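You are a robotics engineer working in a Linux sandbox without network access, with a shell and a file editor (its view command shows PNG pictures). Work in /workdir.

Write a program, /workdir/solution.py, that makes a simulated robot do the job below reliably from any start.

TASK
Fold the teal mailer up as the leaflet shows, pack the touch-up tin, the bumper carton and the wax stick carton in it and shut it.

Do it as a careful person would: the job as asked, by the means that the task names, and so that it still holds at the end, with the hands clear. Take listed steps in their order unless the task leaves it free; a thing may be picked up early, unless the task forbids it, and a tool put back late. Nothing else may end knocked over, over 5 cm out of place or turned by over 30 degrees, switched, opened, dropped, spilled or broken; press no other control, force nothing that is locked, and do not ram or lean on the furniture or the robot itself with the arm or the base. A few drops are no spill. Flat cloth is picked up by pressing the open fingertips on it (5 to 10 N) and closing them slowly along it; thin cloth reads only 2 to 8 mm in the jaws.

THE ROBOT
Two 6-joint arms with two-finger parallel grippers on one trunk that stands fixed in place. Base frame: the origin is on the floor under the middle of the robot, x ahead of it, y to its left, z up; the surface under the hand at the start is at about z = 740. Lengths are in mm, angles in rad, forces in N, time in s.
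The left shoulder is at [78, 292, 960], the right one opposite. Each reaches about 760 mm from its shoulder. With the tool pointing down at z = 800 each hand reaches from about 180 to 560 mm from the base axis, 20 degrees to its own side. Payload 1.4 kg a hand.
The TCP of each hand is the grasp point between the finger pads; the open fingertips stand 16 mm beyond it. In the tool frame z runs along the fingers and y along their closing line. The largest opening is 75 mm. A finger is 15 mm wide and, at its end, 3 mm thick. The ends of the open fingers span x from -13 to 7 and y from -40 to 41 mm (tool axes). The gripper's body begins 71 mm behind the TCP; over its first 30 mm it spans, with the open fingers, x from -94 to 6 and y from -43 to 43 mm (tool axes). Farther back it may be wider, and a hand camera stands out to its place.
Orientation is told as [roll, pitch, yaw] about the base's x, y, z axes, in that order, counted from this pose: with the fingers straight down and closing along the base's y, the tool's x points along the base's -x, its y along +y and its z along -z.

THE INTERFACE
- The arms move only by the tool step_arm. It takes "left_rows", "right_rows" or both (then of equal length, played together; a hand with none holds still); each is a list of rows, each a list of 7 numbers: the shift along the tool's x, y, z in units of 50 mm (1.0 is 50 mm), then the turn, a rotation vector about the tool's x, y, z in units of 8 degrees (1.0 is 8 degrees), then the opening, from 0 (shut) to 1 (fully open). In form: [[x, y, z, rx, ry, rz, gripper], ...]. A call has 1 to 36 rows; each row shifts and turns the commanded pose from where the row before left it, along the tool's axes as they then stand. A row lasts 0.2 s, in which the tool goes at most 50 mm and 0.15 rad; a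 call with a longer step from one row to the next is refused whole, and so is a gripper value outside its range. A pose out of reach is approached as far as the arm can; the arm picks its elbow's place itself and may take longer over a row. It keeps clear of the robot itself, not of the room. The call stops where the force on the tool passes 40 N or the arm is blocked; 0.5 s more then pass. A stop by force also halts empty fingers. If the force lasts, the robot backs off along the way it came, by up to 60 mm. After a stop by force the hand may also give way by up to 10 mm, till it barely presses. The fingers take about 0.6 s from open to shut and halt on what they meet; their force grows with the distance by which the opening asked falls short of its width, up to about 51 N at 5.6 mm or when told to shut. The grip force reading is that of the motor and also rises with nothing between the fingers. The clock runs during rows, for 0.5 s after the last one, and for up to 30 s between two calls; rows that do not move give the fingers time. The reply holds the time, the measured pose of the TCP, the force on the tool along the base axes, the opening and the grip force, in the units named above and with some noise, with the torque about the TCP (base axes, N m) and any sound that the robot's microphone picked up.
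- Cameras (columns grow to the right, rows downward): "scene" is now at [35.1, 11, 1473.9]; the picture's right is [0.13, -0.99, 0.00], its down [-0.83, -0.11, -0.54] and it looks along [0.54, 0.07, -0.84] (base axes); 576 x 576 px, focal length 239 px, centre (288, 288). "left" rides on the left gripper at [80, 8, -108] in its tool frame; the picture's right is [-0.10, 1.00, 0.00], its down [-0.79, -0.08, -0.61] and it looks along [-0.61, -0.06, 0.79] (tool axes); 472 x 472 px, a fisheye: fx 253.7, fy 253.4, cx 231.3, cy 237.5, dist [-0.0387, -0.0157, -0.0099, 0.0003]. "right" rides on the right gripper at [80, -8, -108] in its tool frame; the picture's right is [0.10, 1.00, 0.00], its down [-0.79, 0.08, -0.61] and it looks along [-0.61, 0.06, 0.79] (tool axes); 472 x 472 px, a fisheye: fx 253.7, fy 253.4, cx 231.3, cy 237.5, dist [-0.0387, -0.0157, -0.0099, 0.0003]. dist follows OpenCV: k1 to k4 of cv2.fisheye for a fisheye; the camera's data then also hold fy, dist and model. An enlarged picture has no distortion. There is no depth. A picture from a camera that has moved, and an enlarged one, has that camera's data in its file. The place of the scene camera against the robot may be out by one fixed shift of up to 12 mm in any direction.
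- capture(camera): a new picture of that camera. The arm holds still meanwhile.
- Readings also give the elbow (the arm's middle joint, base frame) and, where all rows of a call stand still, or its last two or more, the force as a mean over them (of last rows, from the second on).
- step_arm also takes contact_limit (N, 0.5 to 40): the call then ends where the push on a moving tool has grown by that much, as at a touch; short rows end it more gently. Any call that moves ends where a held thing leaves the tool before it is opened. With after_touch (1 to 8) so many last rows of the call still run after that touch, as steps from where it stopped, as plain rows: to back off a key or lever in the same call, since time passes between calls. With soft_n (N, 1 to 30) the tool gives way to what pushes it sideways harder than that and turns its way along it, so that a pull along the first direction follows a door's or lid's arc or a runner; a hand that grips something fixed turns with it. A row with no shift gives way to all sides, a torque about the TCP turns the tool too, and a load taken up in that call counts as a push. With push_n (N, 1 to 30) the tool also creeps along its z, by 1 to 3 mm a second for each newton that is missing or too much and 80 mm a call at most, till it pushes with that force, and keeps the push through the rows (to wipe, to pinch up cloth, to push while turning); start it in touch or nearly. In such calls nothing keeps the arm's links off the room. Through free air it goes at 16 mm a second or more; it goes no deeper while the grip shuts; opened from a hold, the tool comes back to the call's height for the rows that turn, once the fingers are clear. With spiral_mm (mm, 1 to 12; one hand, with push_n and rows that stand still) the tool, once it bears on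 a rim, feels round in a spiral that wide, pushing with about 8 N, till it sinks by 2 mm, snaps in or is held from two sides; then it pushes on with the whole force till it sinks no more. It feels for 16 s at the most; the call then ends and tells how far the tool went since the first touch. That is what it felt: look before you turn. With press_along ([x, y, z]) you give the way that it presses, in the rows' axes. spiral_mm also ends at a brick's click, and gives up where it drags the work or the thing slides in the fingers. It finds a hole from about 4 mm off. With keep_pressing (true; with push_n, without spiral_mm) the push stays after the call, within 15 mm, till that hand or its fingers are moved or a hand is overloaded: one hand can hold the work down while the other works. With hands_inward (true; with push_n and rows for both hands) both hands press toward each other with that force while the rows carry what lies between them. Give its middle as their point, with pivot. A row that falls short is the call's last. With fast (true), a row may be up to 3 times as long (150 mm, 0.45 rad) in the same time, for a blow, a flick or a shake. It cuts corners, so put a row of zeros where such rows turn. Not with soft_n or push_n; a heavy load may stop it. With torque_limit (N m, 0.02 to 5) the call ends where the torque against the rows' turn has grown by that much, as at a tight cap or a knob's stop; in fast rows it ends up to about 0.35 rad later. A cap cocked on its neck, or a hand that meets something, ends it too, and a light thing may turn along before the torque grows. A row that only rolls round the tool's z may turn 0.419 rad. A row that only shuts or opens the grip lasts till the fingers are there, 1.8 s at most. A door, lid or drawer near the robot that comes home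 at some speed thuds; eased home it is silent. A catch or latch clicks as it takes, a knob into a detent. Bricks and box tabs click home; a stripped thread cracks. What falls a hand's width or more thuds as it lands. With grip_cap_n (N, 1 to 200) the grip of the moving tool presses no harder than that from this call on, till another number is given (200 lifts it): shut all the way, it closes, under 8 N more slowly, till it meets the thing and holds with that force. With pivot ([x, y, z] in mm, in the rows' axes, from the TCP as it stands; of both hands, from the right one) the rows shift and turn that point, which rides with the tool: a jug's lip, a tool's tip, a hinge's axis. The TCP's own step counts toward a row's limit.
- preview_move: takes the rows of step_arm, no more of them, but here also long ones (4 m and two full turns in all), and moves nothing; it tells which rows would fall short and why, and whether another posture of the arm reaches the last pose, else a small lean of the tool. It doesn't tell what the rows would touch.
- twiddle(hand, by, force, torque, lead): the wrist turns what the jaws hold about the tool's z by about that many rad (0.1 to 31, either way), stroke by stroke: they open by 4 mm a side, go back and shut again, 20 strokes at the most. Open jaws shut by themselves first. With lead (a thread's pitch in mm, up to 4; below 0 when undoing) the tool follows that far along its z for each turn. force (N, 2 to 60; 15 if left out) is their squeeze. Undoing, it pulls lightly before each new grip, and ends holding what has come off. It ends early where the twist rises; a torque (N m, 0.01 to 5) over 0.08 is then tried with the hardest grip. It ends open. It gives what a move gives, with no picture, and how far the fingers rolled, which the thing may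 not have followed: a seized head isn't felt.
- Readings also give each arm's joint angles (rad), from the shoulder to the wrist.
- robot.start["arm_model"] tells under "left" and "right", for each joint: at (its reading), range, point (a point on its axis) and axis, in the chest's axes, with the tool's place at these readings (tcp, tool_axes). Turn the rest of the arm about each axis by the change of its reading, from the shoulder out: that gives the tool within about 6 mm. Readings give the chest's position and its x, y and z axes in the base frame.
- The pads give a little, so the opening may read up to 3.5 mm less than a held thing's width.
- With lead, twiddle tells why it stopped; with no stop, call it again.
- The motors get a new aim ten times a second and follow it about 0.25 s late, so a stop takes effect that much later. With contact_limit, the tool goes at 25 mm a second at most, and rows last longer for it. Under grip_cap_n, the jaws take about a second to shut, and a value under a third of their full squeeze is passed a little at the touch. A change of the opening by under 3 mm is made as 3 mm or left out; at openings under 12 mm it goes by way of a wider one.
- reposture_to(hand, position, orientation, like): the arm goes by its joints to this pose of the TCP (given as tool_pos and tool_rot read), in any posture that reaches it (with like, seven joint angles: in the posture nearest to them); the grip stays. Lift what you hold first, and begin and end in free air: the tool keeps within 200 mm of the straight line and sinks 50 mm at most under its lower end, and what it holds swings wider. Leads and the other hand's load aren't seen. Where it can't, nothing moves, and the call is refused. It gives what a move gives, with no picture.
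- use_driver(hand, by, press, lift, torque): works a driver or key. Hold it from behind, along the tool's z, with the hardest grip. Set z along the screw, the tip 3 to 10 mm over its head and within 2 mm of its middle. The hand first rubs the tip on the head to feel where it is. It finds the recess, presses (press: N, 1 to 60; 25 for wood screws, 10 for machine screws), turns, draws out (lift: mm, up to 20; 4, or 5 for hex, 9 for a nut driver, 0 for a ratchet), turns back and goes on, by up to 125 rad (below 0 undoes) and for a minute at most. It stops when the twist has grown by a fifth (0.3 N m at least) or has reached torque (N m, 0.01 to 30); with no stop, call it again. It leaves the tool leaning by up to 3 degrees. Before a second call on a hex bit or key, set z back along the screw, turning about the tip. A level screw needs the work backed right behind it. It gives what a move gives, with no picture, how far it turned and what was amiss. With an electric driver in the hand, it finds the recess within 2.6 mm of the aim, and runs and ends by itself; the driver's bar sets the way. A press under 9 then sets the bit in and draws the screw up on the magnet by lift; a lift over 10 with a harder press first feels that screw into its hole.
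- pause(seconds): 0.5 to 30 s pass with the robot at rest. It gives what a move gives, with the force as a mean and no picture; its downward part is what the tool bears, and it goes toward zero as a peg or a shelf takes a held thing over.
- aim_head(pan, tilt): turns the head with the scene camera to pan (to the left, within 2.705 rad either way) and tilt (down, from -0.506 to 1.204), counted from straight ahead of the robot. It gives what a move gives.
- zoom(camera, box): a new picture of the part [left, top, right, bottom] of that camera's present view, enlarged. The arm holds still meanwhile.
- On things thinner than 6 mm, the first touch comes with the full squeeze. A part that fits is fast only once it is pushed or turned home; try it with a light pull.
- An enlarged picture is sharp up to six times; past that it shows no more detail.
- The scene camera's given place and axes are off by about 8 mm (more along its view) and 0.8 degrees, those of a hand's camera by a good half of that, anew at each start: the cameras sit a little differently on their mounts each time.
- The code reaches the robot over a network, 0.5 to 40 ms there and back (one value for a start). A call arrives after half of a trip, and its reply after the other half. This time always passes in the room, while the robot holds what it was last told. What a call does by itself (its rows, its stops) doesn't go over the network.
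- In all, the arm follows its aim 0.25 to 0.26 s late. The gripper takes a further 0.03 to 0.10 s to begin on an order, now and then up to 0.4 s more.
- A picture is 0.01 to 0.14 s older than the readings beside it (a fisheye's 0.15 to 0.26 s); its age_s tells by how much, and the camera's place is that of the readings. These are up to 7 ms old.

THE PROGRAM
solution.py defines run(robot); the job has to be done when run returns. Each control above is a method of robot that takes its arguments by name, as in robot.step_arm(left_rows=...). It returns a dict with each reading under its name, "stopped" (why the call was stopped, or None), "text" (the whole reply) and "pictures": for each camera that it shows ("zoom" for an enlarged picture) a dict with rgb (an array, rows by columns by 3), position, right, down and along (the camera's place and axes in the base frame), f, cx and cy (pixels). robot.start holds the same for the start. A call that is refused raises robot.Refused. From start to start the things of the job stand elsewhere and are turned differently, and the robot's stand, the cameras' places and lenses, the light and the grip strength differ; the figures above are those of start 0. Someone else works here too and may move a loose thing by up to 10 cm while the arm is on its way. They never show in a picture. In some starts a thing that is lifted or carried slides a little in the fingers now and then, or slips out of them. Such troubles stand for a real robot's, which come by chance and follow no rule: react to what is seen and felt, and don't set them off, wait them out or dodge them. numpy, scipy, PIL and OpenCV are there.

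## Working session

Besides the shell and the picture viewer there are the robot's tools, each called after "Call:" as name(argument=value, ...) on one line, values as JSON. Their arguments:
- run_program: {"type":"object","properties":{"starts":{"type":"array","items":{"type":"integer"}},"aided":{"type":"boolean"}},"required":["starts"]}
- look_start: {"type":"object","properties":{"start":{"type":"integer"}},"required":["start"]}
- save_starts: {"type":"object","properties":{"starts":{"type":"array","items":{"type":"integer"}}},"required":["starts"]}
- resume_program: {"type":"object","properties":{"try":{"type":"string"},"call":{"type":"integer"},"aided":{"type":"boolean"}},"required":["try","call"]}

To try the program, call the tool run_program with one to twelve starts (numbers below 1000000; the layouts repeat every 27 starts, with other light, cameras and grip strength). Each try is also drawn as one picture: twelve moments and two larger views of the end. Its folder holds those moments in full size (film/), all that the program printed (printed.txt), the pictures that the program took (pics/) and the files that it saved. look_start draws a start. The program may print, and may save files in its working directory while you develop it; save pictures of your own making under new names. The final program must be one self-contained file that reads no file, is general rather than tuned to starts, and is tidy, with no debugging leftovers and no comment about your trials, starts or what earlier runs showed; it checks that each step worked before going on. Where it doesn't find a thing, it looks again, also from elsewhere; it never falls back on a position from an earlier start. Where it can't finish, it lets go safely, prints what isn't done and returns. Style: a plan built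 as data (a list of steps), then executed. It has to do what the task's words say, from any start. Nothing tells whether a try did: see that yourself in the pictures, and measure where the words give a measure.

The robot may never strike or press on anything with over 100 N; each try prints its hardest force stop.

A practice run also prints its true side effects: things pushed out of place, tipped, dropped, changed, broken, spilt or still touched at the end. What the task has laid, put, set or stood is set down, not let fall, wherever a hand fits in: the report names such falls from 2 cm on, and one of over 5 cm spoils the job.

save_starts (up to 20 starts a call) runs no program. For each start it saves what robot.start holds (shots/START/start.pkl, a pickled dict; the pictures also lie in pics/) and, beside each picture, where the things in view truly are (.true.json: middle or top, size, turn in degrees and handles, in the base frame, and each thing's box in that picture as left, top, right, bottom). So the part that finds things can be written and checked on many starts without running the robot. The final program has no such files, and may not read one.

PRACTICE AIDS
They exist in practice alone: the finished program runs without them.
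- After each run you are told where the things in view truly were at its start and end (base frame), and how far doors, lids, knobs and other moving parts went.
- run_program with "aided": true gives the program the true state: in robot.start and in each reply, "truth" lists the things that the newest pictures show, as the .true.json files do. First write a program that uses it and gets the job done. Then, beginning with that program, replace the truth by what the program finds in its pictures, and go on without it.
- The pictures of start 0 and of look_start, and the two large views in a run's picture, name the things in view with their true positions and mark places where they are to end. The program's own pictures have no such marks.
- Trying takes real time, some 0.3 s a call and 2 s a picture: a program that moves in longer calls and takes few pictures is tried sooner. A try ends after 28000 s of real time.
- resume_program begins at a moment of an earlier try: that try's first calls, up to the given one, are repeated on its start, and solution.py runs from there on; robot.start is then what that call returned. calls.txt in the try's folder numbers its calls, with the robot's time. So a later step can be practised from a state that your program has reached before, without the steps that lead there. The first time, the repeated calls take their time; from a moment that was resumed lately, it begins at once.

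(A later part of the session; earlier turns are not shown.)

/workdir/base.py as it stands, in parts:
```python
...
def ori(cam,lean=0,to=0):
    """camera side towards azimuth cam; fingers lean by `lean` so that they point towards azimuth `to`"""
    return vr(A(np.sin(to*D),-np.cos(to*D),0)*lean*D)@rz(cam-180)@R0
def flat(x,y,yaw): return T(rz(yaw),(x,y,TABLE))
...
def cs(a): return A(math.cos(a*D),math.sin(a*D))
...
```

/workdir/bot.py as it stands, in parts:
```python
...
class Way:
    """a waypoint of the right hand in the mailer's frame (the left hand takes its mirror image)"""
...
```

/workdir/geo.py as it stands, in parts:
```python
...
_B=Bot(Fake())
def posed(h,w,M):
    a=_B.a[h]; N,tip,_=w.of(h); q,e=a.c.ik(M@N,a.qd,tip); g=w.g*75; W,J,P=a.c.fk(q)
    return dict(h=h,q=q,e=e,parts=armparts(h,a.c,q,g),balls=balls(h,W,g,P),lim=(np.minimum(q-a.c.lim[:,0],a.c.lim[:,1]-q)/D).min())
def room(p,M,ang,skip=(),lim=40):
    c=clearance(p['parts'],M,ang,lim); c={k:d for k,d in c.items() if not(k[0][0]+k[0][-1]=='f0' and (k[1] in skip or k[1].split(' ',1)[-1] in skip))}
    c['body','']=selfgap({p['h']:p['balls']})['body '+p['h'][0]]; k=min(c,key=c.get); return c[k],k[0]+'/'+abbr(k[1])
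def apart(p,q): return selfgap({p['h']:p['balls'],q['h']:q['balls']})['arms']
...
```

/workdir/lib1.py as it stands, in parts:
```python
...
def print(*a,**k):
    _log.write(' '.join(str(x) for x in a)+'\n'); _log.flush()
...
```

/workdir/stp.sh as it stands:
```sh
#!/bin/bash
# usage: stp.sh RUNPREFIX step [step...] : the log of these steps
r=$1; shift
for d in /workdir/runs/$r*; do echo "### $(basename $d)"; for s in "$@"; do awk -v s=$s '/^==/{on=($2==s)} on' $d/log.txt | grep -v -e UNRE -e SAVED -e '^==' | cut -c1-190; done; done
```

```bash
cd /workdir && cat card.py track.py mount.py find.py; cat geo.py; cat d22.py; ls; ls runs | tail -8
```

```text
def _mirror(P): return [(-u,v) for u,v in P[::-1]]
def _both(P): return P+_mirror(P)
# name: (parent, point on the crease, direction from the crease into the panel, outline in the flat blank)
PANELS={'base':(None,(0,0),(0,1),_both([(103.4,-56.4),(103.4,56.5)])),
 'front':('base',(0,-56.4),(0,-1),[(0,-114.5)]+_both([(6,-116),(10,-120),(11,-125.3),(100,-125.3),(100,-56.4)])),
 'back':('base',(0,56.5),(0,1),_both([(100,56.5),(100,125.5)])),
 'lid':('back',(0,125.5),(0,1),_both([(92.4,125.5),(92.4,235)])),
 'tuck':('lid',(0,235),(0,1),_both([(88,235),(88,276),(86,285.5),(81,292.5),(74,296.5),(66,298)]))}
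for _s,_n in((1,'right'),(-1,'left')):
    for _k,_p,_u,_o in(('front ear','front',100,[(100,-123.5),(129,-121.5),(153,-107),(153,-64),(149.5,-60.3),(100,-60.3)]),
            ('back ear','back',100,[(100,60.3),(149.5,60.3),(153,64),(153,107),(129,121.5),(100,123.5)]),
            ('outer','base',103.4,[(103.4,-57),(110,-58),(172.2,-58),(172.2,58),(110,58),(103.4,57)]),
            ('top',_n+' outer',172.2,[(172.2,-56),(179.2,-54),(179.2,54),(172.2,56)]),
            ('inner',_n+' top',179.2,[(179.2,-54),(247.5,-51),(247.5,-42),(251,-40),(251,-20),(247.5,-18),(247.5,18),(251,20),(251,40),(247.5,42),(247.5,51),(179.2,54)]),
            ('wing','lid',92.4,[(92.4,128),(100,128.8),(110,132.6),(120,138.3),(130,146.8),(140,157.5),(152.5,174),(152.5,207.5),(92.4,229)])):
        PANELS[_n+' '+_k]=(_p,(_s*_u,0),(_s,0),_o if _s>0 else _mirror(_o))
MID=1.35
def fold(ang):
    """pose of each panel in the mailer frame: maps flat points (u,v,0 = middle of the card)"""
    X={}
    for n,(p,o,d,_) in PANELS.items():
        if p is None: X[n]=T(p=(0,0,MID)); continue
        R=vr(A(d[1],-d[0],0)*ang.get(n,0)*D); o=A(*o,0); X[n]=X[p]@T(R,o-R@o)
    return X
def short(name):
    return name.replace('teal mailer ','').replace('wall top','top').replace(' wall','').replace('lid wing','wing').replace(' flap','')
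NAMES=list(PANELS); HINGES=NAMES[1:]
def _line(n):
    while n!='base': yield n; n=PANELS[n][0]
MOVES=np.array([[h in _line(n) for h in HINGES] for n in NAMES])
def _rim(step=4):
    rows=[]; maps=[]
    for k,(n,(par,o,d,P)) in enumerate(PANELS.items()):
        P=np.array(P,float); m=np.zeros((620,620),np.uint8); cv2.fillPoly(m,[np.round((P+310)*8).astype(np.int32)],1,shift=3); maps.append(m)
        loops=[(P,1)]+[(np.array([(su*95,sv*18),(su*100,sv*18),(su*100,sv*42),(su*95,sv*42)],float),-1) for su in(1,-1) for sv in(1,-1) if n=='base']
        for Q,sg in loops:
            sg*=np.sign(np.sum(Q[:,0]*np.roll(Q[:,1],-1)-Q[:,1]*np.roll(Q[:,0],-1)))
            for a,b in zip(Q,np.roll(Q,-1,0)):
                L=np.linalg.norm(b-a)
                if L<6: continue
                t=(b-a)/L; c=max(1,int((L-3)/step))
                for s in (np.arange(c)+.5)/c*(L-3)+1.5:
                    p=a+t*s
                    if n.endswith('inner') and abs(p[0])>246 and 16<abs(p[1])<44: continue
                    rows.append([k,*p,0,sg*t[1],-sg*t[0],0])
    rows=np.array(rows); return rows[:,0].astype(int),rows[:,1:4],rows[:,4:],np.array(maps)
RIM_K,RIM_P,RIM_N,RASTER=_rim()
def hits(X,P):
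    """for rays from the camera through the points P: the share of the way at which each panel is met (inf: missed)"""
    Y=inv(X); o=Y[:,None,:3,3]; d=np.einsum('kij,nj->kni',Y[:,:3,:3],P); t=-o[...,2]/(d[...,2]+1e-12)
    uv=np.clip(o[...,:2]+t[...,None]*d[...,:2]+310.5,0,619).astype(int)
    return np.where((RASTER[np.arange(len(X))[:,None],uv[...,1],uv[...,0]]>0)&(t>0),t,np.inf)
class View:
    def __init__(s,pic,hulls=(),own=(),pose=None):
        s.cam=Cam(pic); s.pose=T(s.cam.R,s.cam.p) if pose is None else pose; s.rgb=pic['rgb']
        x=cv2.GaussianBlur(s.rgb.astype(np.float32),(0,0),0.7); s.chroma=x[...,1]-x[...,0]; s.hue=s.chroma/(x[...,1]+x[...,0]+10)
        s.teal=np.clip((s.hue-.05)/.2,0,1); m=np.ones(s.hue.shape,np.uint8)
        if s.cam.k is not None: m[:]=0; cv2.circle(m,tuple(int(c) for c in s.cam.c),int(s.cam.f[0]*1.02),1,-1)
        grey=((s.hue>-.09)&(s.hue<.14)|(x.max(2)<14)).astype(np.uint8); grey=cv2.morphologyEx(grey,cv2.MORPH_OPEN,np.ones((5,5)))
        robot=grey&cv2.dilate(s.cover(hulls),np.ones((25,25)))|s.cover(own)
        s.free=(m>0)&(cv2.dilate(robot,np.ones((7,7)))==0)
    def cover(s,hulls):
        m=np.zeros(s.hue.shape,np.uint8)
        for V in hulls:
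            V=ap(inv(s.pose),V); V=np.vstack([V,(V[:,None]+V[None]).reshape(-1,3)/2]); V=V[V[:,2]>15]
            if len(V)>2: cv2.fillConvexPoly(m,cv2.convexHull(np.clip(s.cam.pix(V),-3000,3000).astype(np.int32)),1)
        return m
    def at(s,img,q,fill=0): return map_coordinates(img,[q[...,1]-.5,q[...,0]-.5],order=1,cval=fill)
    def open(s,q):
        i=np.floor(q).astype(int); H,W=s.free.shape
        return (i[...,0]>2)&(i[...,0]<W-3)&(i[...,1]>2)&(i[...,1]<H-3)&s.free[np.clip(i[...,1],0,H-1),np.clip(i[...,0],0,W-1)]
    def rim(s,G,ang,keep=None):
        """the edge points of the card that should show: index, place in the camera, pixel, outward normal in the picture, whether card lies beyond"""
        X=G@np.array(list(fold(ang).values())); i=np.arange(len(RIM_K)) if keep is None else np.nonzero(keep)[0]; Y=X[RIM_K[i]]
        side=-np.sign(np.sum(Y[:,:3,2]*Y[:,:3,3],1))
        P=np.einsum('nij,nj->ni',Y[:,:3,:3],RIM_P[i])+Y[:,:3,3]+Y[:,:3,2]*side[:,None]*MID; N=np.einsum('nij,nj->ni',Y[:,:3,:3],RIM_N[i])
        q=s.cam.pix(P); t=s.cam.pix(P+np.cross(Y[:,:3,2],N)*.1)-q; n=np.c_[t[:,1],-t[:,0]]; n/=np.linalg.norm(n,axis=1)[:,None]+1e-12
        n*=np.sign(np.sum(n*(s.cam.pix(P+N*.1)-q),1))[:,None]
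        dist=np.linalg.norm(P,axis=1); H=hits(X,P); H[RIM_K[i],np.arange(len(i))]=np.inf
        ok=((1-H.min(0))*dist<2)&(P[:,2]>.3*dist)
        facing=-np.sum(N*P,1)/dist; step=N+P/dist[:,None]*facing[:,None]; step/=np.linalg.norm(step,axis=1)[:,None]+1e-9
        behind=hits(X,P+step*(dist*3.5/s.cam.f[0])[:,None]).min(0)<np.inf
        ok&=~behind|(CUT[i]&(facing*2*MID*s.cam.f[0]/dist>1.2))
        return i[ok],P[ok],q[ok],n[ok],behind[ok],X
    def contrast(s,q,n,w=2.5):
        a=s.at(s.chroma,q-n*w); b=s.at(s.chroma,q+n*w)
        return np.clip((a-b)/(np.abs(a)+6),0,1)*s.at(s.teal,q-n*w)
    def score(s,G,ang,keep=None,slack=(0,)):
        i,P,q,n,_,_=s.rim(G,ang,keep); o=s.open(q)
        return np.max([s.contrast(q+n*d,n) for d in slack],0)[o].sum(),o.sum()
    def match(s,q,n,w):
        d=np.arange(-w-2.5,w+2.51,.5); S=q[:,None]+d[None,:,None]*n[:,None]; g=s.at(s.chroma,S); t=s.at(s.teal,S); j=np.arange(5,len(d)-5)
        drop=np.clip((g[:,j-4]-g[:,j+4])/(np.abs(g[:,j-4])+6),0,1)*t[:,j-5]*s.open(S[:,j]); slope=g[:,j-1]-g[:,j+1]
        peak=(slope>=g[:,j-2]-g[:,j])&(slope>=g[:,j]-g[:,j+2])&(slope>1)
        c=drop*peak*(drop>.3)*(1-.5*np.abs(d[j])/w); k=j[c.argmax(1)]; r=np.arange(len(q))
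        shift=(g[r,k]-(g[r,k-4]+g[r,k+4])/2)/np.maximum(g[r,k-1]-g[r,k+1],1e-3)
        return d[k]+np.clip(shift,-1,1),c.max(1)>0
def _cut():
    c=np.ones(len(RIM_K),bool); out=np.round(RIM_P[:,:2]+RIM_N[:,:2]*1.6+310).astype(int); slot=(RIM_K==0)&(np.abs(RIM_P[:,0])<101)&(np.abs(RIM_P[:,1])<45)
    return slot|~RASTER[:,out[:,1],out[:,0]].any(0)
CUT=_cut()
def refine(v,G,ang,loose,S,start=None,widths=(20,12,8,5,3,3)):
    """G: the mailer in the camera, S: its covariance; loose: how many degrees each crease may differ from ang"""
    a0=np.array([ang.get(h,0) for h in HINGES],float); a=a0.copy(); m=len(a); x=np.zeros(m+6)
    prior=block_diag(np.diag([1/(loose.get(h,.01)*D)**2 for h in HINGES]),inv(S))
    if start is not None: d=start@inv(G); x[m:]=np.r_[d[:3,3],rv(d[:3,:3])]; G=start
    for w in widths:
        i,P,q,n,behind,X=v.rim(G,dict(zip(HINGES,a))); seen=np.bincount(RIM_K[i[v.open(q)]],minlength=len(NAMES))
        r,ok=v.match(q,n,w); i,P,q,n,r=i[ok],P[ok],q[ok],n[ok],r[ok]
        g=np.stack([np.sum((v.cam.pix(P+e*.1)-q)*n,1)/.1 for e in np.eye(3)],1); J=np.zeros((len(i),len(x))); J[:,m:]=np.c_[g,np.cross(P,g)]
        for j,h in enumerate(HINGES):
            _,o,e,_=PANELS[h]; J[:,j]=MOVES[RIM_K[i],j]*(np.cross(P-ap(X[j+1],(*o,0)),g)@(X[j+1][:3,:3]@A(e[1],-e[0],0)))
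        dx=np.zeros(len(x))
        for it in range(5):
            wt=1/(1+((r-J@dx)/max(w/4,.8)/(2 if it==0 else 1))**2)**(1 if w>4 else 2)/max(w/2,1.5)**2
            H=J.T@(J*wt[:,None])+prior; dx=np.linalg.solve(H,J.T@(wt*r)-prior@x)
        x+=dx; a=a0+x[:m]/D; G=T(vr(dx[m+3:]),dx[m:m+3])@G
    good=np.abs(r-J@dx)<1.3; C=inv(H)
    return dict(G=G,x=x[m:],C=C[m:,m:],ang=dict(zip(HINGES,a)),sure=dict(zip(HINGES,np.sqrt(np.diag(C))/D)),seen=dict(zip(NAMES,seen)),
        good=dict(zip(NAMES,np.bincount(RIM_K[i[good]],minlength=len(NAMES)))),share=good.sum()/max(seen.sum(),1),count=good.sum())
def scan(v,G,ang,h,angles):
    keep=MOVES[RIM_K,HINGES.index(h)]; S=np.array([v.score(G,dict(ang,**{h:a}),keep,(-2,0,2)) for a in angles])
    return S[:,0]-.35*S[:,1]
TIP_OUTLINES={-1:[(-19,27),(-2.2,1.3),(0,0),(2.4,1.5),(6.7,17),(7.2,40)],1:[(0,40),(-2.9,8),(-2.3,1.5),(0,0),(2.3,1.3),(22,28.5)]}
TIP_APEX=(5.3,39,14.6)
def nominal_mount(h):
    s=-SIDE[h]; return T(Rot.from_matrix(np.array([[-.097*s,.995,0],[-.787,-.077*s,-.612],[-.609,-.06*s,.791]]).T).as_matrix(),(80,8*s,-108))
def find_mount(h,pic,E):
    """the hand camera's place in the tool frame, from where the open fingertips show"""
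    c=Cam(pic); g=np.log(cv2.GaussianBlur(pic['rgb'][...,1].astype(np.float32),(0,0),.6)+10); s=1 if h=='left' else -1; tips=[]; seen=[]; worst=9
    for m in(-1,1):
        O=np.array(TIP_OUTLINES[m*s],float)*(s,1); P=[];N=[]
        for a,b in zip(O,O[1:]):
            L=np.linalg.norm(b-a); k=int(min(L/2+3,10)); P+=list(a+(b-a)*((np.arange(k)+.5)/k)[:,None]); N+=[A(b[1]-a[1],a[0]-b[0])/L*s]*k
        P=np.array(P); N=np.array(N); tip=A(*TIP_APEX)*(1,m,1); q=c.pix(ap(inv(E),tip))
        for span,step in((20,1),(1,.1)):
            d=np.arange(-span,span+.01,step); Q=q+np.stack(np.meshgrid(d,d),-1).reshape(-1,2); S=Q[:,None]+P-.5
            e=np.clip(map_coordinates(g,(S+N).T[::-1],order=1)-map_coordinates(g,(S-N).T[::-1],order=1),-.2,.9).mean(0); q=Q[e.argmax()]
        tips.append(tip); seen.append(q); worst=min(worst,e.max())
    f=least_squares(lambda t:(c.pix(ap(inv(T(p=t)@E),tips))-seen).ravel(),np.zeros(3))
    return T(p=f.x)@E,worst,np.abs(f.fun).max()
SIZES={'tin':(54,54,22),'wax stick carton':(80,28,19),'bumper carton':(70,45,20)}
def solid(name):
    l,w,h=SIZES[name]
    return cyl((0,0,h-1),(0,0,h),l/2-3,16) if l==w else boxp((-l/2,l/2),(-w/2,w/2),(0,h))
def pixels(v,P): return v.cam.pix(ap(inv(v.pose),P))
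def on_table(v,q,z=0):
    d=(np.asarray(q,float)-v.cam.c)/v.cam.f
    if v.cam.k is not None: d=cv2.fisheye.undistortPoints(d.reshape(-1,1,2),np.eye(3),np.array(v.cam.k,float)).reshape(d.shape)
    d=d@v.pose[:3,:2].T+v.pose[:3,2]
    return v.pose[:3,3]+d*(TABLE+z-v.pose[2,3])/np.minimum(d[...,2:],-.05)
CELL=4; PLAN_VIEW=np.stack(np.meshgrid(np.arange(0,1000.,CELL),np.arange(-700,700.,CELL),[float(TABLE)],indexing='ij'),-1)[:,:,0]
def overhead(v,img):
    """a picture as the table top would show it from above; 0 where it is hidden"""
    X=ap(inv(v.pose),PLAN_VIEW); q=v.cam.pix(X)
    return (v.at(img,q)*(v.open(q)&(X[...,2]>.3*norm(X,axis=-1)))).astype(np.float32)
def search(v,ang,near=None,reach=150,turn=180):
    """the mailer's rough place: where its outline covers the most teal and the least of anything else"""
    teal=overhead(v,2*v.teal-1); n=85; pad=np.pad(teal,n); eye=v.pose[:3,3]; best=(0,None)
    if near is None: c=PLAN_VIEW[np.unravel_index(cv2.blur(np.maximum(teal,0),(50,50)).argmax(),teal.shape)]; near=flat(*c[:2],0)
    allowed=norm(PLAN_VIEW-near[:3,3],axis=-1)<reach; outlines=[ap(X,np.c_[PANELS[k][3],np.zeros(len(PANELS[k][3]))]) for k,X in fold(ang).items()]
    for yaw in yaw_of(near)+np.arange(-turn,turn,3):
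        shape=np.zeros((2*n+1,)*2,np.float32); M=flat(*near[:2,3],yaw)
        for P in outlines:
            P=ap(M,P); P=eye+(P-eye)*(eye[2]-TABLE)/np.maximum(eye[2]-P[:,2:],30)
            cv2.fillPoly(shape,[np.round((P-M[:3,3])[:,1::-1]/CELL+n).astype(np.int32)],1)
        score=cv2.matchTemplate(pad,shape,cv2.TM_CCORR)*allowed; i=np.unravel_index(score.argmax(),score.shape)
        if score[i]>best[0]: best=(score[i],flat(*PLAN_VIEW[i][:2],yaw))
    return best[1] if best[0]>500 else None
def tints(v):
    """log colours, measured against those of the table top"""
    x=np.log(cv2.GaussianBlur(v.rgb.astype(np.float32),(0,0),.7)+5); r,g,b=x.transpose(2,0,1)
    wood=v.free&(r-g>0)&(r-g<.4)&(g-b>.2)
    return (x-np.median(x[wood],0) if wood.any() else x-x.mean((0,1))).transpose(2,0,1)
FAN=np.stack([np.cos(np.arange(32)*np.pi/16),np.sin(np.arange(32)*np.pi/16)])
def find_item(v,name,near=None,reach=160):
    """the pose of a tin or carton, from the outline of its colour"""
    r,g,b=tints(v); l,w,h=SIZES[name]; shape=solid(name); best=(9,None)
    mask={'tin':b-r>.3,'bumper carton':r-g>.33,'wax stick carton':(g-b>.22)&(np.abs(r-g)<.28)}[name]&v.free
    mask=cv2.morphologyEx(mask.astype(np.uint8),cv2.MORPH_OPEN,np.ones((5,5) if l==w else (2,2)),anchor=(-1,-1)) if l==w else cv2.morphologyEx(cv2.medianBlur(mask.astype(np.uint8),3),cv2.MORPH_CLOSE,np.ones((13,13)))
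    for c in cv2.findContours(mask,cv2.RETR_EXTERNAL,cv2.CHAIN_APPROX_NONE)[0]:
        if len(c)<25: continue
        Q=cv2.convexHull(c)[:,0]+.5; p=on_table(v,Q,shape[:,2].mean()); mid=(p.min(0)+p.max(0))/2; size=norm(np.ptp(p,axis=0)); box=cv2.boundingRect(c); patch=np.s_[box[1]:box[1]+box[3],box[0]:box[0]+box[2]]
        if not(.7*l<size<2.6*l and 150<mid[0]<850 and abs(mid[1])<680) or near is not None and norm(mid[:2]-near[:2,3])>reach: continue
        if l==w and(np.ptp(np.percentile(g[patch][mask[patch]>0],(10,95)))<.6 or g[patch].max()<-.4 or v.teal[patch].mean()>.3): continue
        ring=(Q.mean(0)+1.7*(c[:,0]-Q.mean(0))); wood=(np.abs(v.at(b-r,ring,9))<.25)&(v.at(g,ring)>-.9)
        if near is None and wood.mean()<.4: continue
        span=(Q@FAN).max(0); px=v.cam.f[0]/norm(mid-v.pose[:3,3])
        def gap(x): return np.r_[((pixels(v,ap(flat(*x[:3]),shape))@FAN).max(0)+x[3]-span)/px,x[3]]
        f=min((least_squares(gap,A(*mid[:2],a,0),loss='soft_l1',max_nfev=25) for a in(0,45,90,135)[:1 if l==w else 4]),key=lambda f:f.cost)
        error=np.abs(f.fun).mean()+max(abs(f.x[3])-2,0)/px
        if error<best[0]: best=(error,flat(*f.x[:3]))
    log('find',name,round(best[0],1),best[1] is not None and (best[1][:2,3],round(yaw_of(best[1])))); found(v,name,best[1])
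    return best[1] if best[0]<4 else None
def find_leaflet(v):
    """how far ahead the foot of the leaflet stands"""
    r,g,b=tints(v); paper=overhead(v,((b-r>.35)&(r>-.25)).astype(np.float32))>.5
    paper=cv2.morphologyEx(paper.astype(np.uint8),cv2.MORPH_OPEN,np.ones((1,12)))[450//CELL:,300//CELL:1100//CELL]
    rows=np.nonzero(paper.sum(1)>10)[0]
    return 450+CELL*rows[0] if len(rows) else None
import os,sys
_cwd=os.getcwd(); os.chdir('/tmp')
for _f in 'base card track mount find bot steps things plan dev'.split(): exec(compile(open(f'/workdir/{_f}.py').read(),_f,'exec'))
< truncated lines 204-259 >
...mgs); imgs+=[np.zeros_like(imgs[0])]*(-len(imgs)%cols)
    Image.fromarray(np.vstack([np.hstack(imgs[i:i+cols]) for i in range(0,len(imgs),cols)])).save(path)

class Fake:
    """follows every command exactly"""
    start=START
    def step_arm(s,**k): return s.pause()
    def pause(s,**k): return {'stopped':None}
FRAMES=[]
def dry(fn,M=flat(375,0,-90),ang={},pre=None,every=2,lim=4,ok=()):
    global planned,tell,snap,save
    b=Bot(Fake()); b.place(M); b.ang.update(ang); worst={}; cnt=[0]
    def take(r):
        b.n+=1
        for a in b.a.values(): a.q=a.qd; a.gap=a.g*75
    def check(b):
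        cnt[0]+=1
        if cnt[0]%every: return
        B={}
        for h,a in b.a.items():
            W,J,P=a.c.fk(a.qc); B[h]=balls(h,W,a.g*75,P); parts=armparts(h,a.c,a.qd,a.g*75)
            for (k,n),d in clearance(parts,b.M,b.ang,lim).items():
                if not(k[0]+k[-1]=='f0' and (n in ok or n.split(' ',1)[-1] in ok)): worst[h[0]+':'+k+'/'+abbr(n)]=min(d,worst.get(h[0]+':'+k+'/'+abbr(n),99))
            m=np.minimum(a.qd-a.c.lim[:,0],a.c.lim[:,1]-a.qd)/D
            if m.min()<5: k=f'{h[0]}:J{m.argmin()+1}'; worst[k]=min(m.min(),worst.get(k,99))
            x=max(V[:,0].max() for V in parts.values())
            if x>600: worst[h[0]+':far']=max(x,worst.get(h[0]+':far',0))
        for k,d in selfgap(B).items():
            if d<35: worst[k]=min(d,worst.get(k,99))
    def shot(tag): FRAMES.append((tag,faces(b.M,b.ang,{h:{k:v for k,v in armparts(h,a.c,a.qd,a.g*75).items() if k!='upper'} for h,a in b.a.items()}),b.M))
    def tell_(b,tag='',*h):
        if worst: print(tag,*[f'{k}={d:.0f}' for k,d in worst.items()])
        worst.clear(); shot(str(tag))
    b.take=take; b.picture=lambda h:None; b.sight=lambda h,tag='',**k:tell_(b,'see '+tag); tell=tell_; snap=save=lambda *a,**k:None; planned=lambda b:None
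    if pre: pre(b)
    planned=check; fn(b); tell_(b,'end'); return b
def show(idx=None,az=140,el=25,cols=4,half=230,S=380,c=(0,0,90)):
    fr=FRAMES if idx is None else [FRAMES[i] for i in idx]
    sheet([draw(F,ap(M,c),az,el,half,S,t) for t,F,M in fr],cols)
_B=Bot(Fake())
def posed(h,w,M):
    a=_B.a[h]; N,tip,_=w.of(h); q,e=a.c.ik(M@N,a.qd,tip); g=w.g*75; W,J,P=a.c.fk(q)
    return dict(h=h,q=q,e=e,parts=armparts(h,a.c,q,g),balls=balls(h,W,g,P),lim=(np.minimum(q-a.c.lim[:,0],a.c.lim[:,1]-q)/D).min())
def room(p,M,ang,skip=(),lim=40):
    c=clearance(p['parts'],M,ang,lim); c={k:d for k,d in c.items() if not(k[0][0]+k[0][-1]=='f0' and (k[1] in skip or k[1].split(' ',1)[-1] in skip))}
    c['body','']=selfgap({p['h']:p['balls']})['body '+p['h'][0]]; k=min(c,key=c.get); return c[k],k[0]+'/'+abbr(k[1])
def apart(p,q): return selfgap({p['h']:p['balls'],q['h']:q['balls']})['arms']
def picture(ps,M,ang,tag=''): FRAMES.append((tag,faces(M,ang,{p['h']:{k:v for k,v in p['parts'].items() if k!='upper'} for p in ps}),M))
def plan(h,stages,M,grid,other=(),turn=32,own=(),top=1,cap=30):
    """stages: [(tag,ang,fn(R)->Way or list)], grid: [(cam,lean,to)] -> the chain of orientations with the most room"""
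    Rs=[ori(*g) for g in grid]; Q=Rot.from_matrix(np.array(Rs)).as_quat(); dist=2*np.arccos(np.clip(np.abs(Q@Q.T),0,1))/D; S=[]; why=[]
    for tag,an,fn in stages:
        s=[];w=[]
        for R in Rs:
            p=posed(h,fn(R),M)
            if p['e']>1: s.append(-99); w.append('reach'); continue
            c=clearance(p['parts'],M,an,cap); c={k[0]+'/'+abbr(k[1]):(d*3+cap*.8 if k[1].split(' ',1)[-1] in own and k[0][0]+k[0][-1]=='f0' or k[1] in own and k[0][0]+k[0][-1]=='f0' else d*1.5 if k[0][0]+k[0][-1]=='f0' else d) for k,d in c.items()}
            c['body']=selfgap({h:p['balls']})['body '+h[0]]; c['lim']=p['lim']*2; c['cap']=cap
            for o in other: c['arms']=min(apart(p,o)/1.5,c.get('arms',99))
            k=min(c,key=c.get); s.append(c[k]); w.append(k)
        S.append(s); why.append(w)
    S=np.array(S); cost=np.exp(-S/5); V=cost[0]; back=[]
    for c in cost[1:]:
        X=V[:,None]+np.where(dist>turn,1e9,dist*1e-4); back.append(X.argmin(0)); V=X.min(0)+c
    for j in np.argsort(V)[:top]:
        path=[j]
        for B in back[::-1]: path.insert(0,B[path[0]])
        print(*[f'{st[0]}:{grid[i]} {S[n,i]:.0f} {why[n][i]};' for n,(st,i) in enumerate(zip(stages,path))])
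    return [grid[i] for i in path]
def grid(cams,leans,tos): return [(c,l,t) for c in cams for l in leans for t in(tos if l else tos[:1])]
def loaded(h,w,M):
    a=_B.a[h]; p=posed(h,w,M); N,tip,f=w.of(h); W,J,_=a.c.fk(p['q']); f=M[:3,:3]@f
    qc=p['q']+(J[:3].T@f+J[3:].T@np.cross(W[:3,:3]@tip,f))/1000/a.K; W,J,P=a.c.fk(qc); p['cmd']=balls(h,W,w.g*75,P); p['qc']=qc; p['lim']=min(p['lim'],(np.minimum(qc-a.c.lim[:,0],a.c.lim[:,1]-qc)/D).min()); return p
def apart2(p,q): return min(selfgap({p['h']:p[k],q['h']:q[l]})['arms'] for k,l in(('balls','balls'),('cmd','cmd'),('balls','cmd'),('cmd','balls')))
import geo; from geo import *
an={'front':90,'back':90}
for h in HANDS: an.update({h+' '+k:x for k,x in(('outer',90),('top',81),('inner',99),('front ear',90),('back ear',90))})
def fn(b):
    b.go('both',READY); hold_lid(b,'left'); fold_wing(b,'right'); b.ang['left wing']=96; b.go('right',READY); bend_tuck(b,'left'); shut_lid(b,'right')
dry(fn,flat(395,0,-90),an,pre=park,ok=('wing','tuck','lid'))
print([ (i,f[0]) for i,f in enumerate(FRAMES)])
show([0,11,12,13],az=150,el=30,half=260,c=(0,0,160))
an1.py
an10.py
an11.py
an12.py
an13.py
an14.py
an15.py
an16.py
an17.py
an18.py
an19.py
an2.py
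an20.py
an3.py
an4.py
an5.py
an6.py
an7.py
an8.py
an9.py
balls.npy
base.py
bot.py
card.py
coll.pkl
d1.py
d10.py
d11.py
d12.py
d13.py
d14.py
d15.py
d16.py
d17.py
d18.py
d19.py
d2.py
d20.py
d21.py
d22.py
d3.py
d4.py
d5.py
d6.py
d7.py
d8.py
d9.py
dev.py
e1.py
e10.py
e11.py
e12.py
e13.py
e14.py
e15.py
e16.py
e17.py
e18.py
e19.py
e2.py
e20.py
e21.py
e22.py
e23.py
e24.py
e25.py
e26.py
e27.py
e28.py
e28_close.py
e29.py
e3.py
e4.py
e5.py
e6.py
e7.py
e8.py
e9.py
find.py
geo.py
geo1.py
go.sh
kin.py
last.sh
lib0.py
lib1.py
mk.sh
mont.py
mount.py
pics
plan.py
rect.py
runs
shots
solution.py
start0
steps.py
stp.sh
sum.sh
tc.py
things.py
tr.py
track.py
vis0.py
091_start11
092_start11
093_start0
093_start1
093_start2
093_start3
093_start4
093_start5
```

```bash
cd /workdir && ./stp.sh 093_start[023] back | cut -c1-150; sed -n 4,60p geo.py | cut -c1-220
```

```text
### 093_start0
[146] see l anchor 155 0.95 [-1.1 -2.6  1.9]
[148] held [ 1.9 -2.6 24.1] m[409, 0, 742]-89 | l [215.   -1.3  -0.8] e[ 5.  -1.3 -2.8] g50
[150] see r lid 239 0.9 [ 0.4 -1.   0.2]
[152] 100 m[409, 0, 742]-89 back=95 lid=3 | r [ 79.   46.6 120.7] e[1.  6.1 1.6] g0
[153] 114 m[409, 0, 742]-89 back=111 | r [ 75.4  13.8 108.5] e[-2.6 -0.5  1.4] g0
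[154] 131 m[409, 0, 741]-89 back=128 | r [58.4 -5.6 80. ] e[-3.6 -0.3  1.3] g0
[155] 139 m[409, 0, 741]-89 back=132 | r [45.6  0.7 63.8] e[-2.4  1.3  7.6] g0
[156] 142 m[409, 0, 741]-89 back=135 lid=0 | r [42.5  9.4 50.9] e[ 0.6 -0.3  8.8] g0
[157] 155 m[409, 0, 741]-89 back=151 lbe=-33 rbe=-33 | r [40.4 -3.3 32. ] e[-2.1 -9.2 -2.2] g0
[158] 25.5 167 [ 3.   0.6 20.6] m[409, 0, 741]-89 back=162 lbe=-75 rbe=-75 rw=29 | r [40.4 -8.7 19.8] e[ -1.9 -13.6 -12.7] g0
[162] see r rest 223 0.96 [-2.   3.8  2.1]
[162] rest m[408, 0, 742]-90 lbe=-43 rbe=-43 rw=28
### 093_start2
[130] see l anchor 169 0.99 [ 0.5 -4.2  1.8]
[132] held [ 2.6 -0.4 25.6] m[406, 4, 742]-90 | l [210.4   0.2   0.4] e[ 0.4  0.2 -1.6] g50
[134] see r lid 198 0.76 [-0.9 -3.8 -0.5] rw:32/25
[136] 100 m[406, 4, 742]-90 back=95 lbe=-1 lid=3 | r [ 79.   46.7 117.1] e[ 1.   6.1 -1.9] g0
[137] 114 m[405, 4, 742]-90 back=112 | r [ 74.7  11.9 103.2] e[-3.3 -2.4 -3.9] g0
[138] 131 m[405, 4, 742]-90 back=128 | r [56.  -5.2 75.4] e[-6.   0.1 -3.3] g0
[139] 139 m[405, 4, 741]-90 back=134 lid=2 | r [42.4  0.3 59.2] e[-5.6  0.9  3. ] g0
[140] 142 m[405, 4, 741]-90 back=136 rbe=-2 | r [29.3 28.1 51.2] e[-10.7  15.8  10.3] g0
[141] 152 m[405, 4, 741]-90 back=144 lbe=-18 rbe=-18 | r [28.8 26.  20.8] e[-11.2  16.7 -11.6] g0
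[142] 25.5 155 [ 6.8  2.5 18.2] m[405, 4, 741]-90 back=147 lbe=-23 rbe=-23 | r [28.7 25.7 18.8] e[-11.3  17.5 -12. ] g0
[143] 26.5 157 [-2.9 -2.5 18.3] m[405, 4, 741]-90 back=148 lbe=-28 rbe=-28 | r [28.7 25.2 17.5] e[-11.3  17.  -13.2] g0
[144] 28 158 [ 1.2 -0.8 18.8] m[405, 4, 741]-90 lbe=-30 rbe=-30 | r [28.4 25.2 17. ] e[-11.6  17.  -13.7] g0
[145] 30 160 [-1.4 -1.9 20.8] m[405, 4, 741]-90 back=151 lbe=-37 rbe=-37 | r [28.7 24.2 15.8] e[-11.3  16.1 -15. ] g0
[149] see r rest 214 0.96 [-2.1  9.2  2.5] lbe:-42/-26
[149] rest m[403, 4, 742]-91 lbe=-26 rbe=-26
### 093_start3
[117] see l anchor 168 0.91 [-0.1 -5.2  2. ]
[119] held [ 1.9 -0.7 25.7] m[413, -1, 742]-91 | l [212.2   1.3   0.5] e[ 2.2  1.3 -1.5] g50
[121] see r lid 174 0.74 [-2.3 -6.1 -0.6] rw:32/24
[123] 100 m[413, -1, 741]-91 back=94 lbe=-1 lfe=1 lid=3 | r [ 79.4  46.1 118.5] e[ 1.4  5.5 -0.5] g0
[124] 114 m[413, -1, 742]-91 back=110 | r [ 76.7  13.7 106.2] e[-1.3 -0.6 -0.9] g0
[125] 131 m[412, -1, 741]-91 back=127 | r [58.6 -6.8 77.5] e[-3.4 -1.5 -1.3] g0
[126] 139 m[412, -1, 741]-91 back=133 | r [46.6 -2.3 59.7] e[-1.4 -1.7  3.4] g0
[127] 142 m[413, -1, 741]-91 back=136 lbe=-2 lid=1 rbe=-2 | r [30.  31.5 48.2] e[-10.   19.3   7.3] g0
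[128] 154 m[412, -1, 741]-91 back=143 lbe=-13 rbe=-13 | r [31.4 28.1 18.2] e[ -8.6  18.8 -14.2] g0
[129] 25.5 159 [ 5.3  1.3 17.2] m[412, -1, 741]-91 back=146 lbe=-22 rbe=-22 | r [31.4 27.3 15.5] e[ -8.6  19.1 -15.2] g0
[130] 26.5 160 [-0.3 -1.1 16.3] m[412, -1, 741]-91 back=147 lbe=-25 rbe=-25 | r [31.6 26.5 14.9] e[ -8.4  18.3 -15.8] g0
[131] 28 164 [ 7.4  1.6 19. ] m[412, -1, 741]-91 back=149 lbe=-30 rbe=-30 | r [31.5 26.2 13.2] e[ -8.5  18.  -17.5] g0
[132] 30 167 [ 6.1  2.9 20.2] m[412, -1, 741]-91 back=151 lbe=-38 rbe=-38 | r [31.8 25.1 11.7] e[ -8.2  16.9 -19. ] g0
[136] see r rest 183 0.79 [-1.4 12.5  2.5] rw:32/24 lbe:-39/-24
[136] rest m[408, -1, 742]-92 lbe=-24 rbe=-24
os.chdir(_cwd); log=print
from scipy.spatial import ConvexHull
START=pickle.load(open('/workdir/shots/0/start.pkl','rb'))
def _grid():
    G={}
    for n,(p,o,d,P) in PANELS.items():
        P=np.array(P,np.float32); g=np.array([(u,v) for u in np.arange(P[:,0].min(),P[:,0].max(),5) for v in np.arange(P[:,1].min(),P[:,1].max(),5) if cv2.pointPolygonTest(P,(float(u),float(v)),False)>0]).reshape(-1,2)
        e=np.vstack([np.linspace(a,b,int(np.linalg.norm(a-b)/2)+2) for a,b in zip(P,np.roll(P,1,0))]); g=np.vstack([g,e]); G[n]=np.c_[g,np.zeros(len(g))]
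    return G
GRID=_grid()
def clearance(parts,M,ang,lim=8):
    X=fold(ang); o={}
    for k,V in parts.items():
        E=ConvexHull(V).equations; lo=V.min(0)-lim-2; hi=V.max(0)+lim+2
        if V[:,2].min()-740<lim and k[0]+k[-1]!='f0': o[k,'table']=V[:,2].min()-740
        for n,G in GRID.items():
            P=ap(M@X[n],G); P=P[((P>lo)&(P<hi)).all(1)]
            if len(P):
                d=(P@E[:,:3].T+E[:,3]).max(1).min()-MID
                if d<lim: o[k,n]=d
    return o
_bx=np.load('/workdir/balls.npy')
def balls(h,M,gap,P):
    C=[];R=[]; s=1 if h=='left' else -1
    for i,t in enumerate(_bx[:36].reshape(9,4)):
        if t[3]<0: continue
        for m in((1,-1) if i>=4 else (s,)): C.append(ap(M,(t[0],m*(t[1]+(gap/2 if i>=7 else 0)),t[2]))); R.append(t[3])
    for t in(0,.2,.4,.6): C.append(P[3]*(1-t)+P[2]*t); R.append(_bx[36] if t==0 else _bx[37])
    return np.array(C+[P[4],(P[4]+P[3])/2]),np.array(R+[_bx[38],_bx[39]])
def selfgap(B):
    o={}
    for h,(C,R) in B.items():
        dx=C[:,0]-168; dz=C[:,2]-860; o['body '+h[0]]=(np.where((dx>0)&(dz>0),np.hypot(dx,dz),np.maximum(dx,dz))-R).min()
    if len(B)==2:
        (C,R),(E,S)=B.values(); o['arms']=(np.linalg.norm(C[:,None]-E,axis=2)-R[:,None]-S).min()
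    return o
def faces(M,ang,hands):
    F=[]
    if M is not None:
        for n,X in fold(ang).items(): F.append((ap(M@X,np.c_[PANELS[n][3],np.zeros(len(PANELS[n][3]))]),(40,190,170),True))
    for h,parts in hands.items():
        for k,V in parts.items():
            for t in ConvexHull(V).simplices: F.append((V[t],(220,130,90) if h=='right' else (120,140,230),False))
    return F
def draw(F,c,az,el,half=220,S=400,text=''):
    w=-A(np.cos(az*D)*np.cos(el*D),np.sin(az*D)*np.cos(el*D),np.sin(el*D)); r=A(-np.sin(az*D),np.cos(az*D),0); R=np.array([r,np.cross(w,r),w])
    img=np.full((S,S,3),245,np.uint8); Z=np.full((S,S),1e9); yy,xx=np.mgrid[:S,:S]
    for V,col,edge in F:
        Q=(V-c)@R.T*S/2/half+A(S/2,S/2,0); n=np.cross(Q-Q.mean(0),np.roll(Q,1,0)-Q.mean(0)).sum(0); n/=np.linalg.norm(n)+1e-9
        m=np.zeros((S,S),np.uint8); pts=np.round(Q[:,:2]).astype(np.int32); cv2.fillPoly(m,[pts],1)
        if edge: cv2.polylines(m,[pts],True,2)
        i=np.nonzero(m); z=np.clip(Q[0,2]-((xx[i]-Q[0,0])*n[0]+(yy[i]-Q[0,1])*n[1])/(n[2]+1e-9),Q[:,2].min(),Q[:,2].max())-(m[i]==2)
        k=z<Z[i]; i=(i[0][k],i[1][k]); Z[i]=z[k]; img[i]=np.where((m[i]==2)[:,None],20,A(*col)*(.45+.55*abs(n@A(.35,.45,.82))))
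    cv2.putText(img,text,(3,14),0,.45,(0,0,0)); return img
def sheet(imgs,cols,path='/tmp/a.png'):
    imgs=list(imgs); imgs+=[np.zeros_like(imgs[0])]*(-len(imgs)%cols)
    Image.fromarray(np.vstack([np.hstack(imgs[i:i+cols]) for i in range(0,len(imgs),cols)])).save(path)
```

```bash
cd /workdir && cat > d23.py <<'E'
import geo; from geo import *
def W(a,r,u,R,f=0): c,s=cs(a); return Way((u,56.5+r*c+5*s,r*s-5*c),R,0,(0,-s*f,c*f))
np.set_printoptions(precision=0)
for x in(390,400,412):
  M=flat(x,0,-90); L=posed('left',Way((210,0,2),ori(270),50/75),M)
  for a,r,u,o in((114,115,78,(295,45,195)),(131,100,62,(305,30,215)),(139,80,48,(310,18,240)),(142,60,40,(310,18,245)),(139,80,48,(310,18,205)),(142,60,40,(310,14,200)),(142,60,50,(320,14,180)),(142,60,50,(330,18,180))):
    p=posed('right',W(a,r,u,ori(*o)),M); print(x,a,o,p['q']/D,round(p['e']),round(p['lim']),room(p,M,{'back':a,'right wing':30,'front':25},('back','lid')),round(apart(p,L)))
print(geo._B.a['right'].c.lim.T/D)
E
python3 d23.py
```

```text
390 114 (295, 45, 195) [ 15.  43.  83.  54.  45. -10.] 0 34 (4.6413307717216075, 'f-0/rw') 217
390 131 (305, 30, 215) [ 25.  50.  71.  64.  61. -12.] 0 24 (15.54504434352665, 'f-0/rw') 184
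390 139 (310, 18, 240) [ 32.  60.  56.  73.  74. -10.] 0 15 (26.839923092506176, 'f-0/rw') 136
390 142 (310, 18, 245) [32. 69. 42. 79. 75. -9.] 0 9 (29.417057225591087, 'f+0/base') 124
390 139 (310, 18, 205) [31. 47. 78. 53. 72. -9.] 0 35 (23.604936086287033, 'f+1/lid') 157
390 142 (310, 14, 200) [32. 51. 74. 52. 76. -7.] 0 36 (23.70823356031203, 'f+1/lid') 140
390 142 (320, 14, 180) [ 33.  45.  85.  43.  78. -16.] 0 45 (20.99391637825365, 'f+1/lid') 146
390 142 (330, 18, 180) [ 32.  42.  89.  39.  75. -26.] 0 49 (19.766604366399996, 'f-1/lid') 149
400 114 (295, 45, 195) [ 15.  46.  79.  56.  45. -10.] 0 32 (4.641330597156491, 'f-0/rw') 217
400 131 (305, 30, 215) [ 24.  53.  67.  67.  61. -13.] 0 21 (15.545044108185857, 'f-0/rw') 184
400 139 (310, 18, 240) [ 31.  63.  50.  76.  74. -10.] 0 12 (26.839922526133414, 'f-0/rw') 136
400 142 (310, 18, 245) [ 31.  74.  33.  84.  75. -10.] 0 4 (29.417057271301154, 'f-0/base') 125
400 139 (310, 18, 205) [ 30.  49.  74.  55.  72. -10.] 0 33 (23.60493601175576, 'f-1/lid') 157
400 142 (310, 14, 200) [32. 53. 70. 54. 76. -8.] 0 34 (23.70823349397417, 'f+1/lid') 141
400 142 (320, 14, 180) [ 32.  46.  81.  45.  78. -17.] 0 43 (20.993916330365344, 'f+1/lid') 146
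400 142 (330, 18, 180) [ 32.  44.  86.  40.  75. -27.] 0 48 (19.766602797896688, 'f-1/lid') 149
412 114 (295, 45, 195) [ 15.  49.  74.  58.  45. -11.] 0 30 (4.6413301701441245, 'f-0/rw') 217
412 131 (305, 30, 215) [ 23.  56.  61.  70.  61. -13.] 0 18 (15.545043271110922, 'f-0/rw') 184
412 139 (310, 18, 240) [ 30.  68.  41.  80.  74. -11.] 0 8 (26.83992300244367, 'f-0/rw') 137
412 142 (310, 18, 245) [ 30.  75.  29.  85.  74. -12.] 4 3 (29.4455682523783, 'f+1/lid') 131
412 139 (310, 18, 205) [ 29.  52.  69.  58.  72. -11.] 0 30 (23.604935803731358, 'f+1/lid') 157
412 142 (310, 14, 200) [31. 56. 65. 57. 76. -9.] 0 31 (23.70823328216911, 'f+1/lid') 141
412 142 (320, 14, 180) [ 31.  49.  77.  47.  78. -18.] 0 41 (20.993916224743565, 'f+1/lid') 147
412 142 (330, 18, 180) [ 31.  46.  82.  42.  75. -28.] 0 46 (19.766607675838735, 'f+1/lid') 149
[[-148.  -88.    2.  -88.    2. -118.]
 [ 173.  118.  175.   88.  178.  118.]]
```

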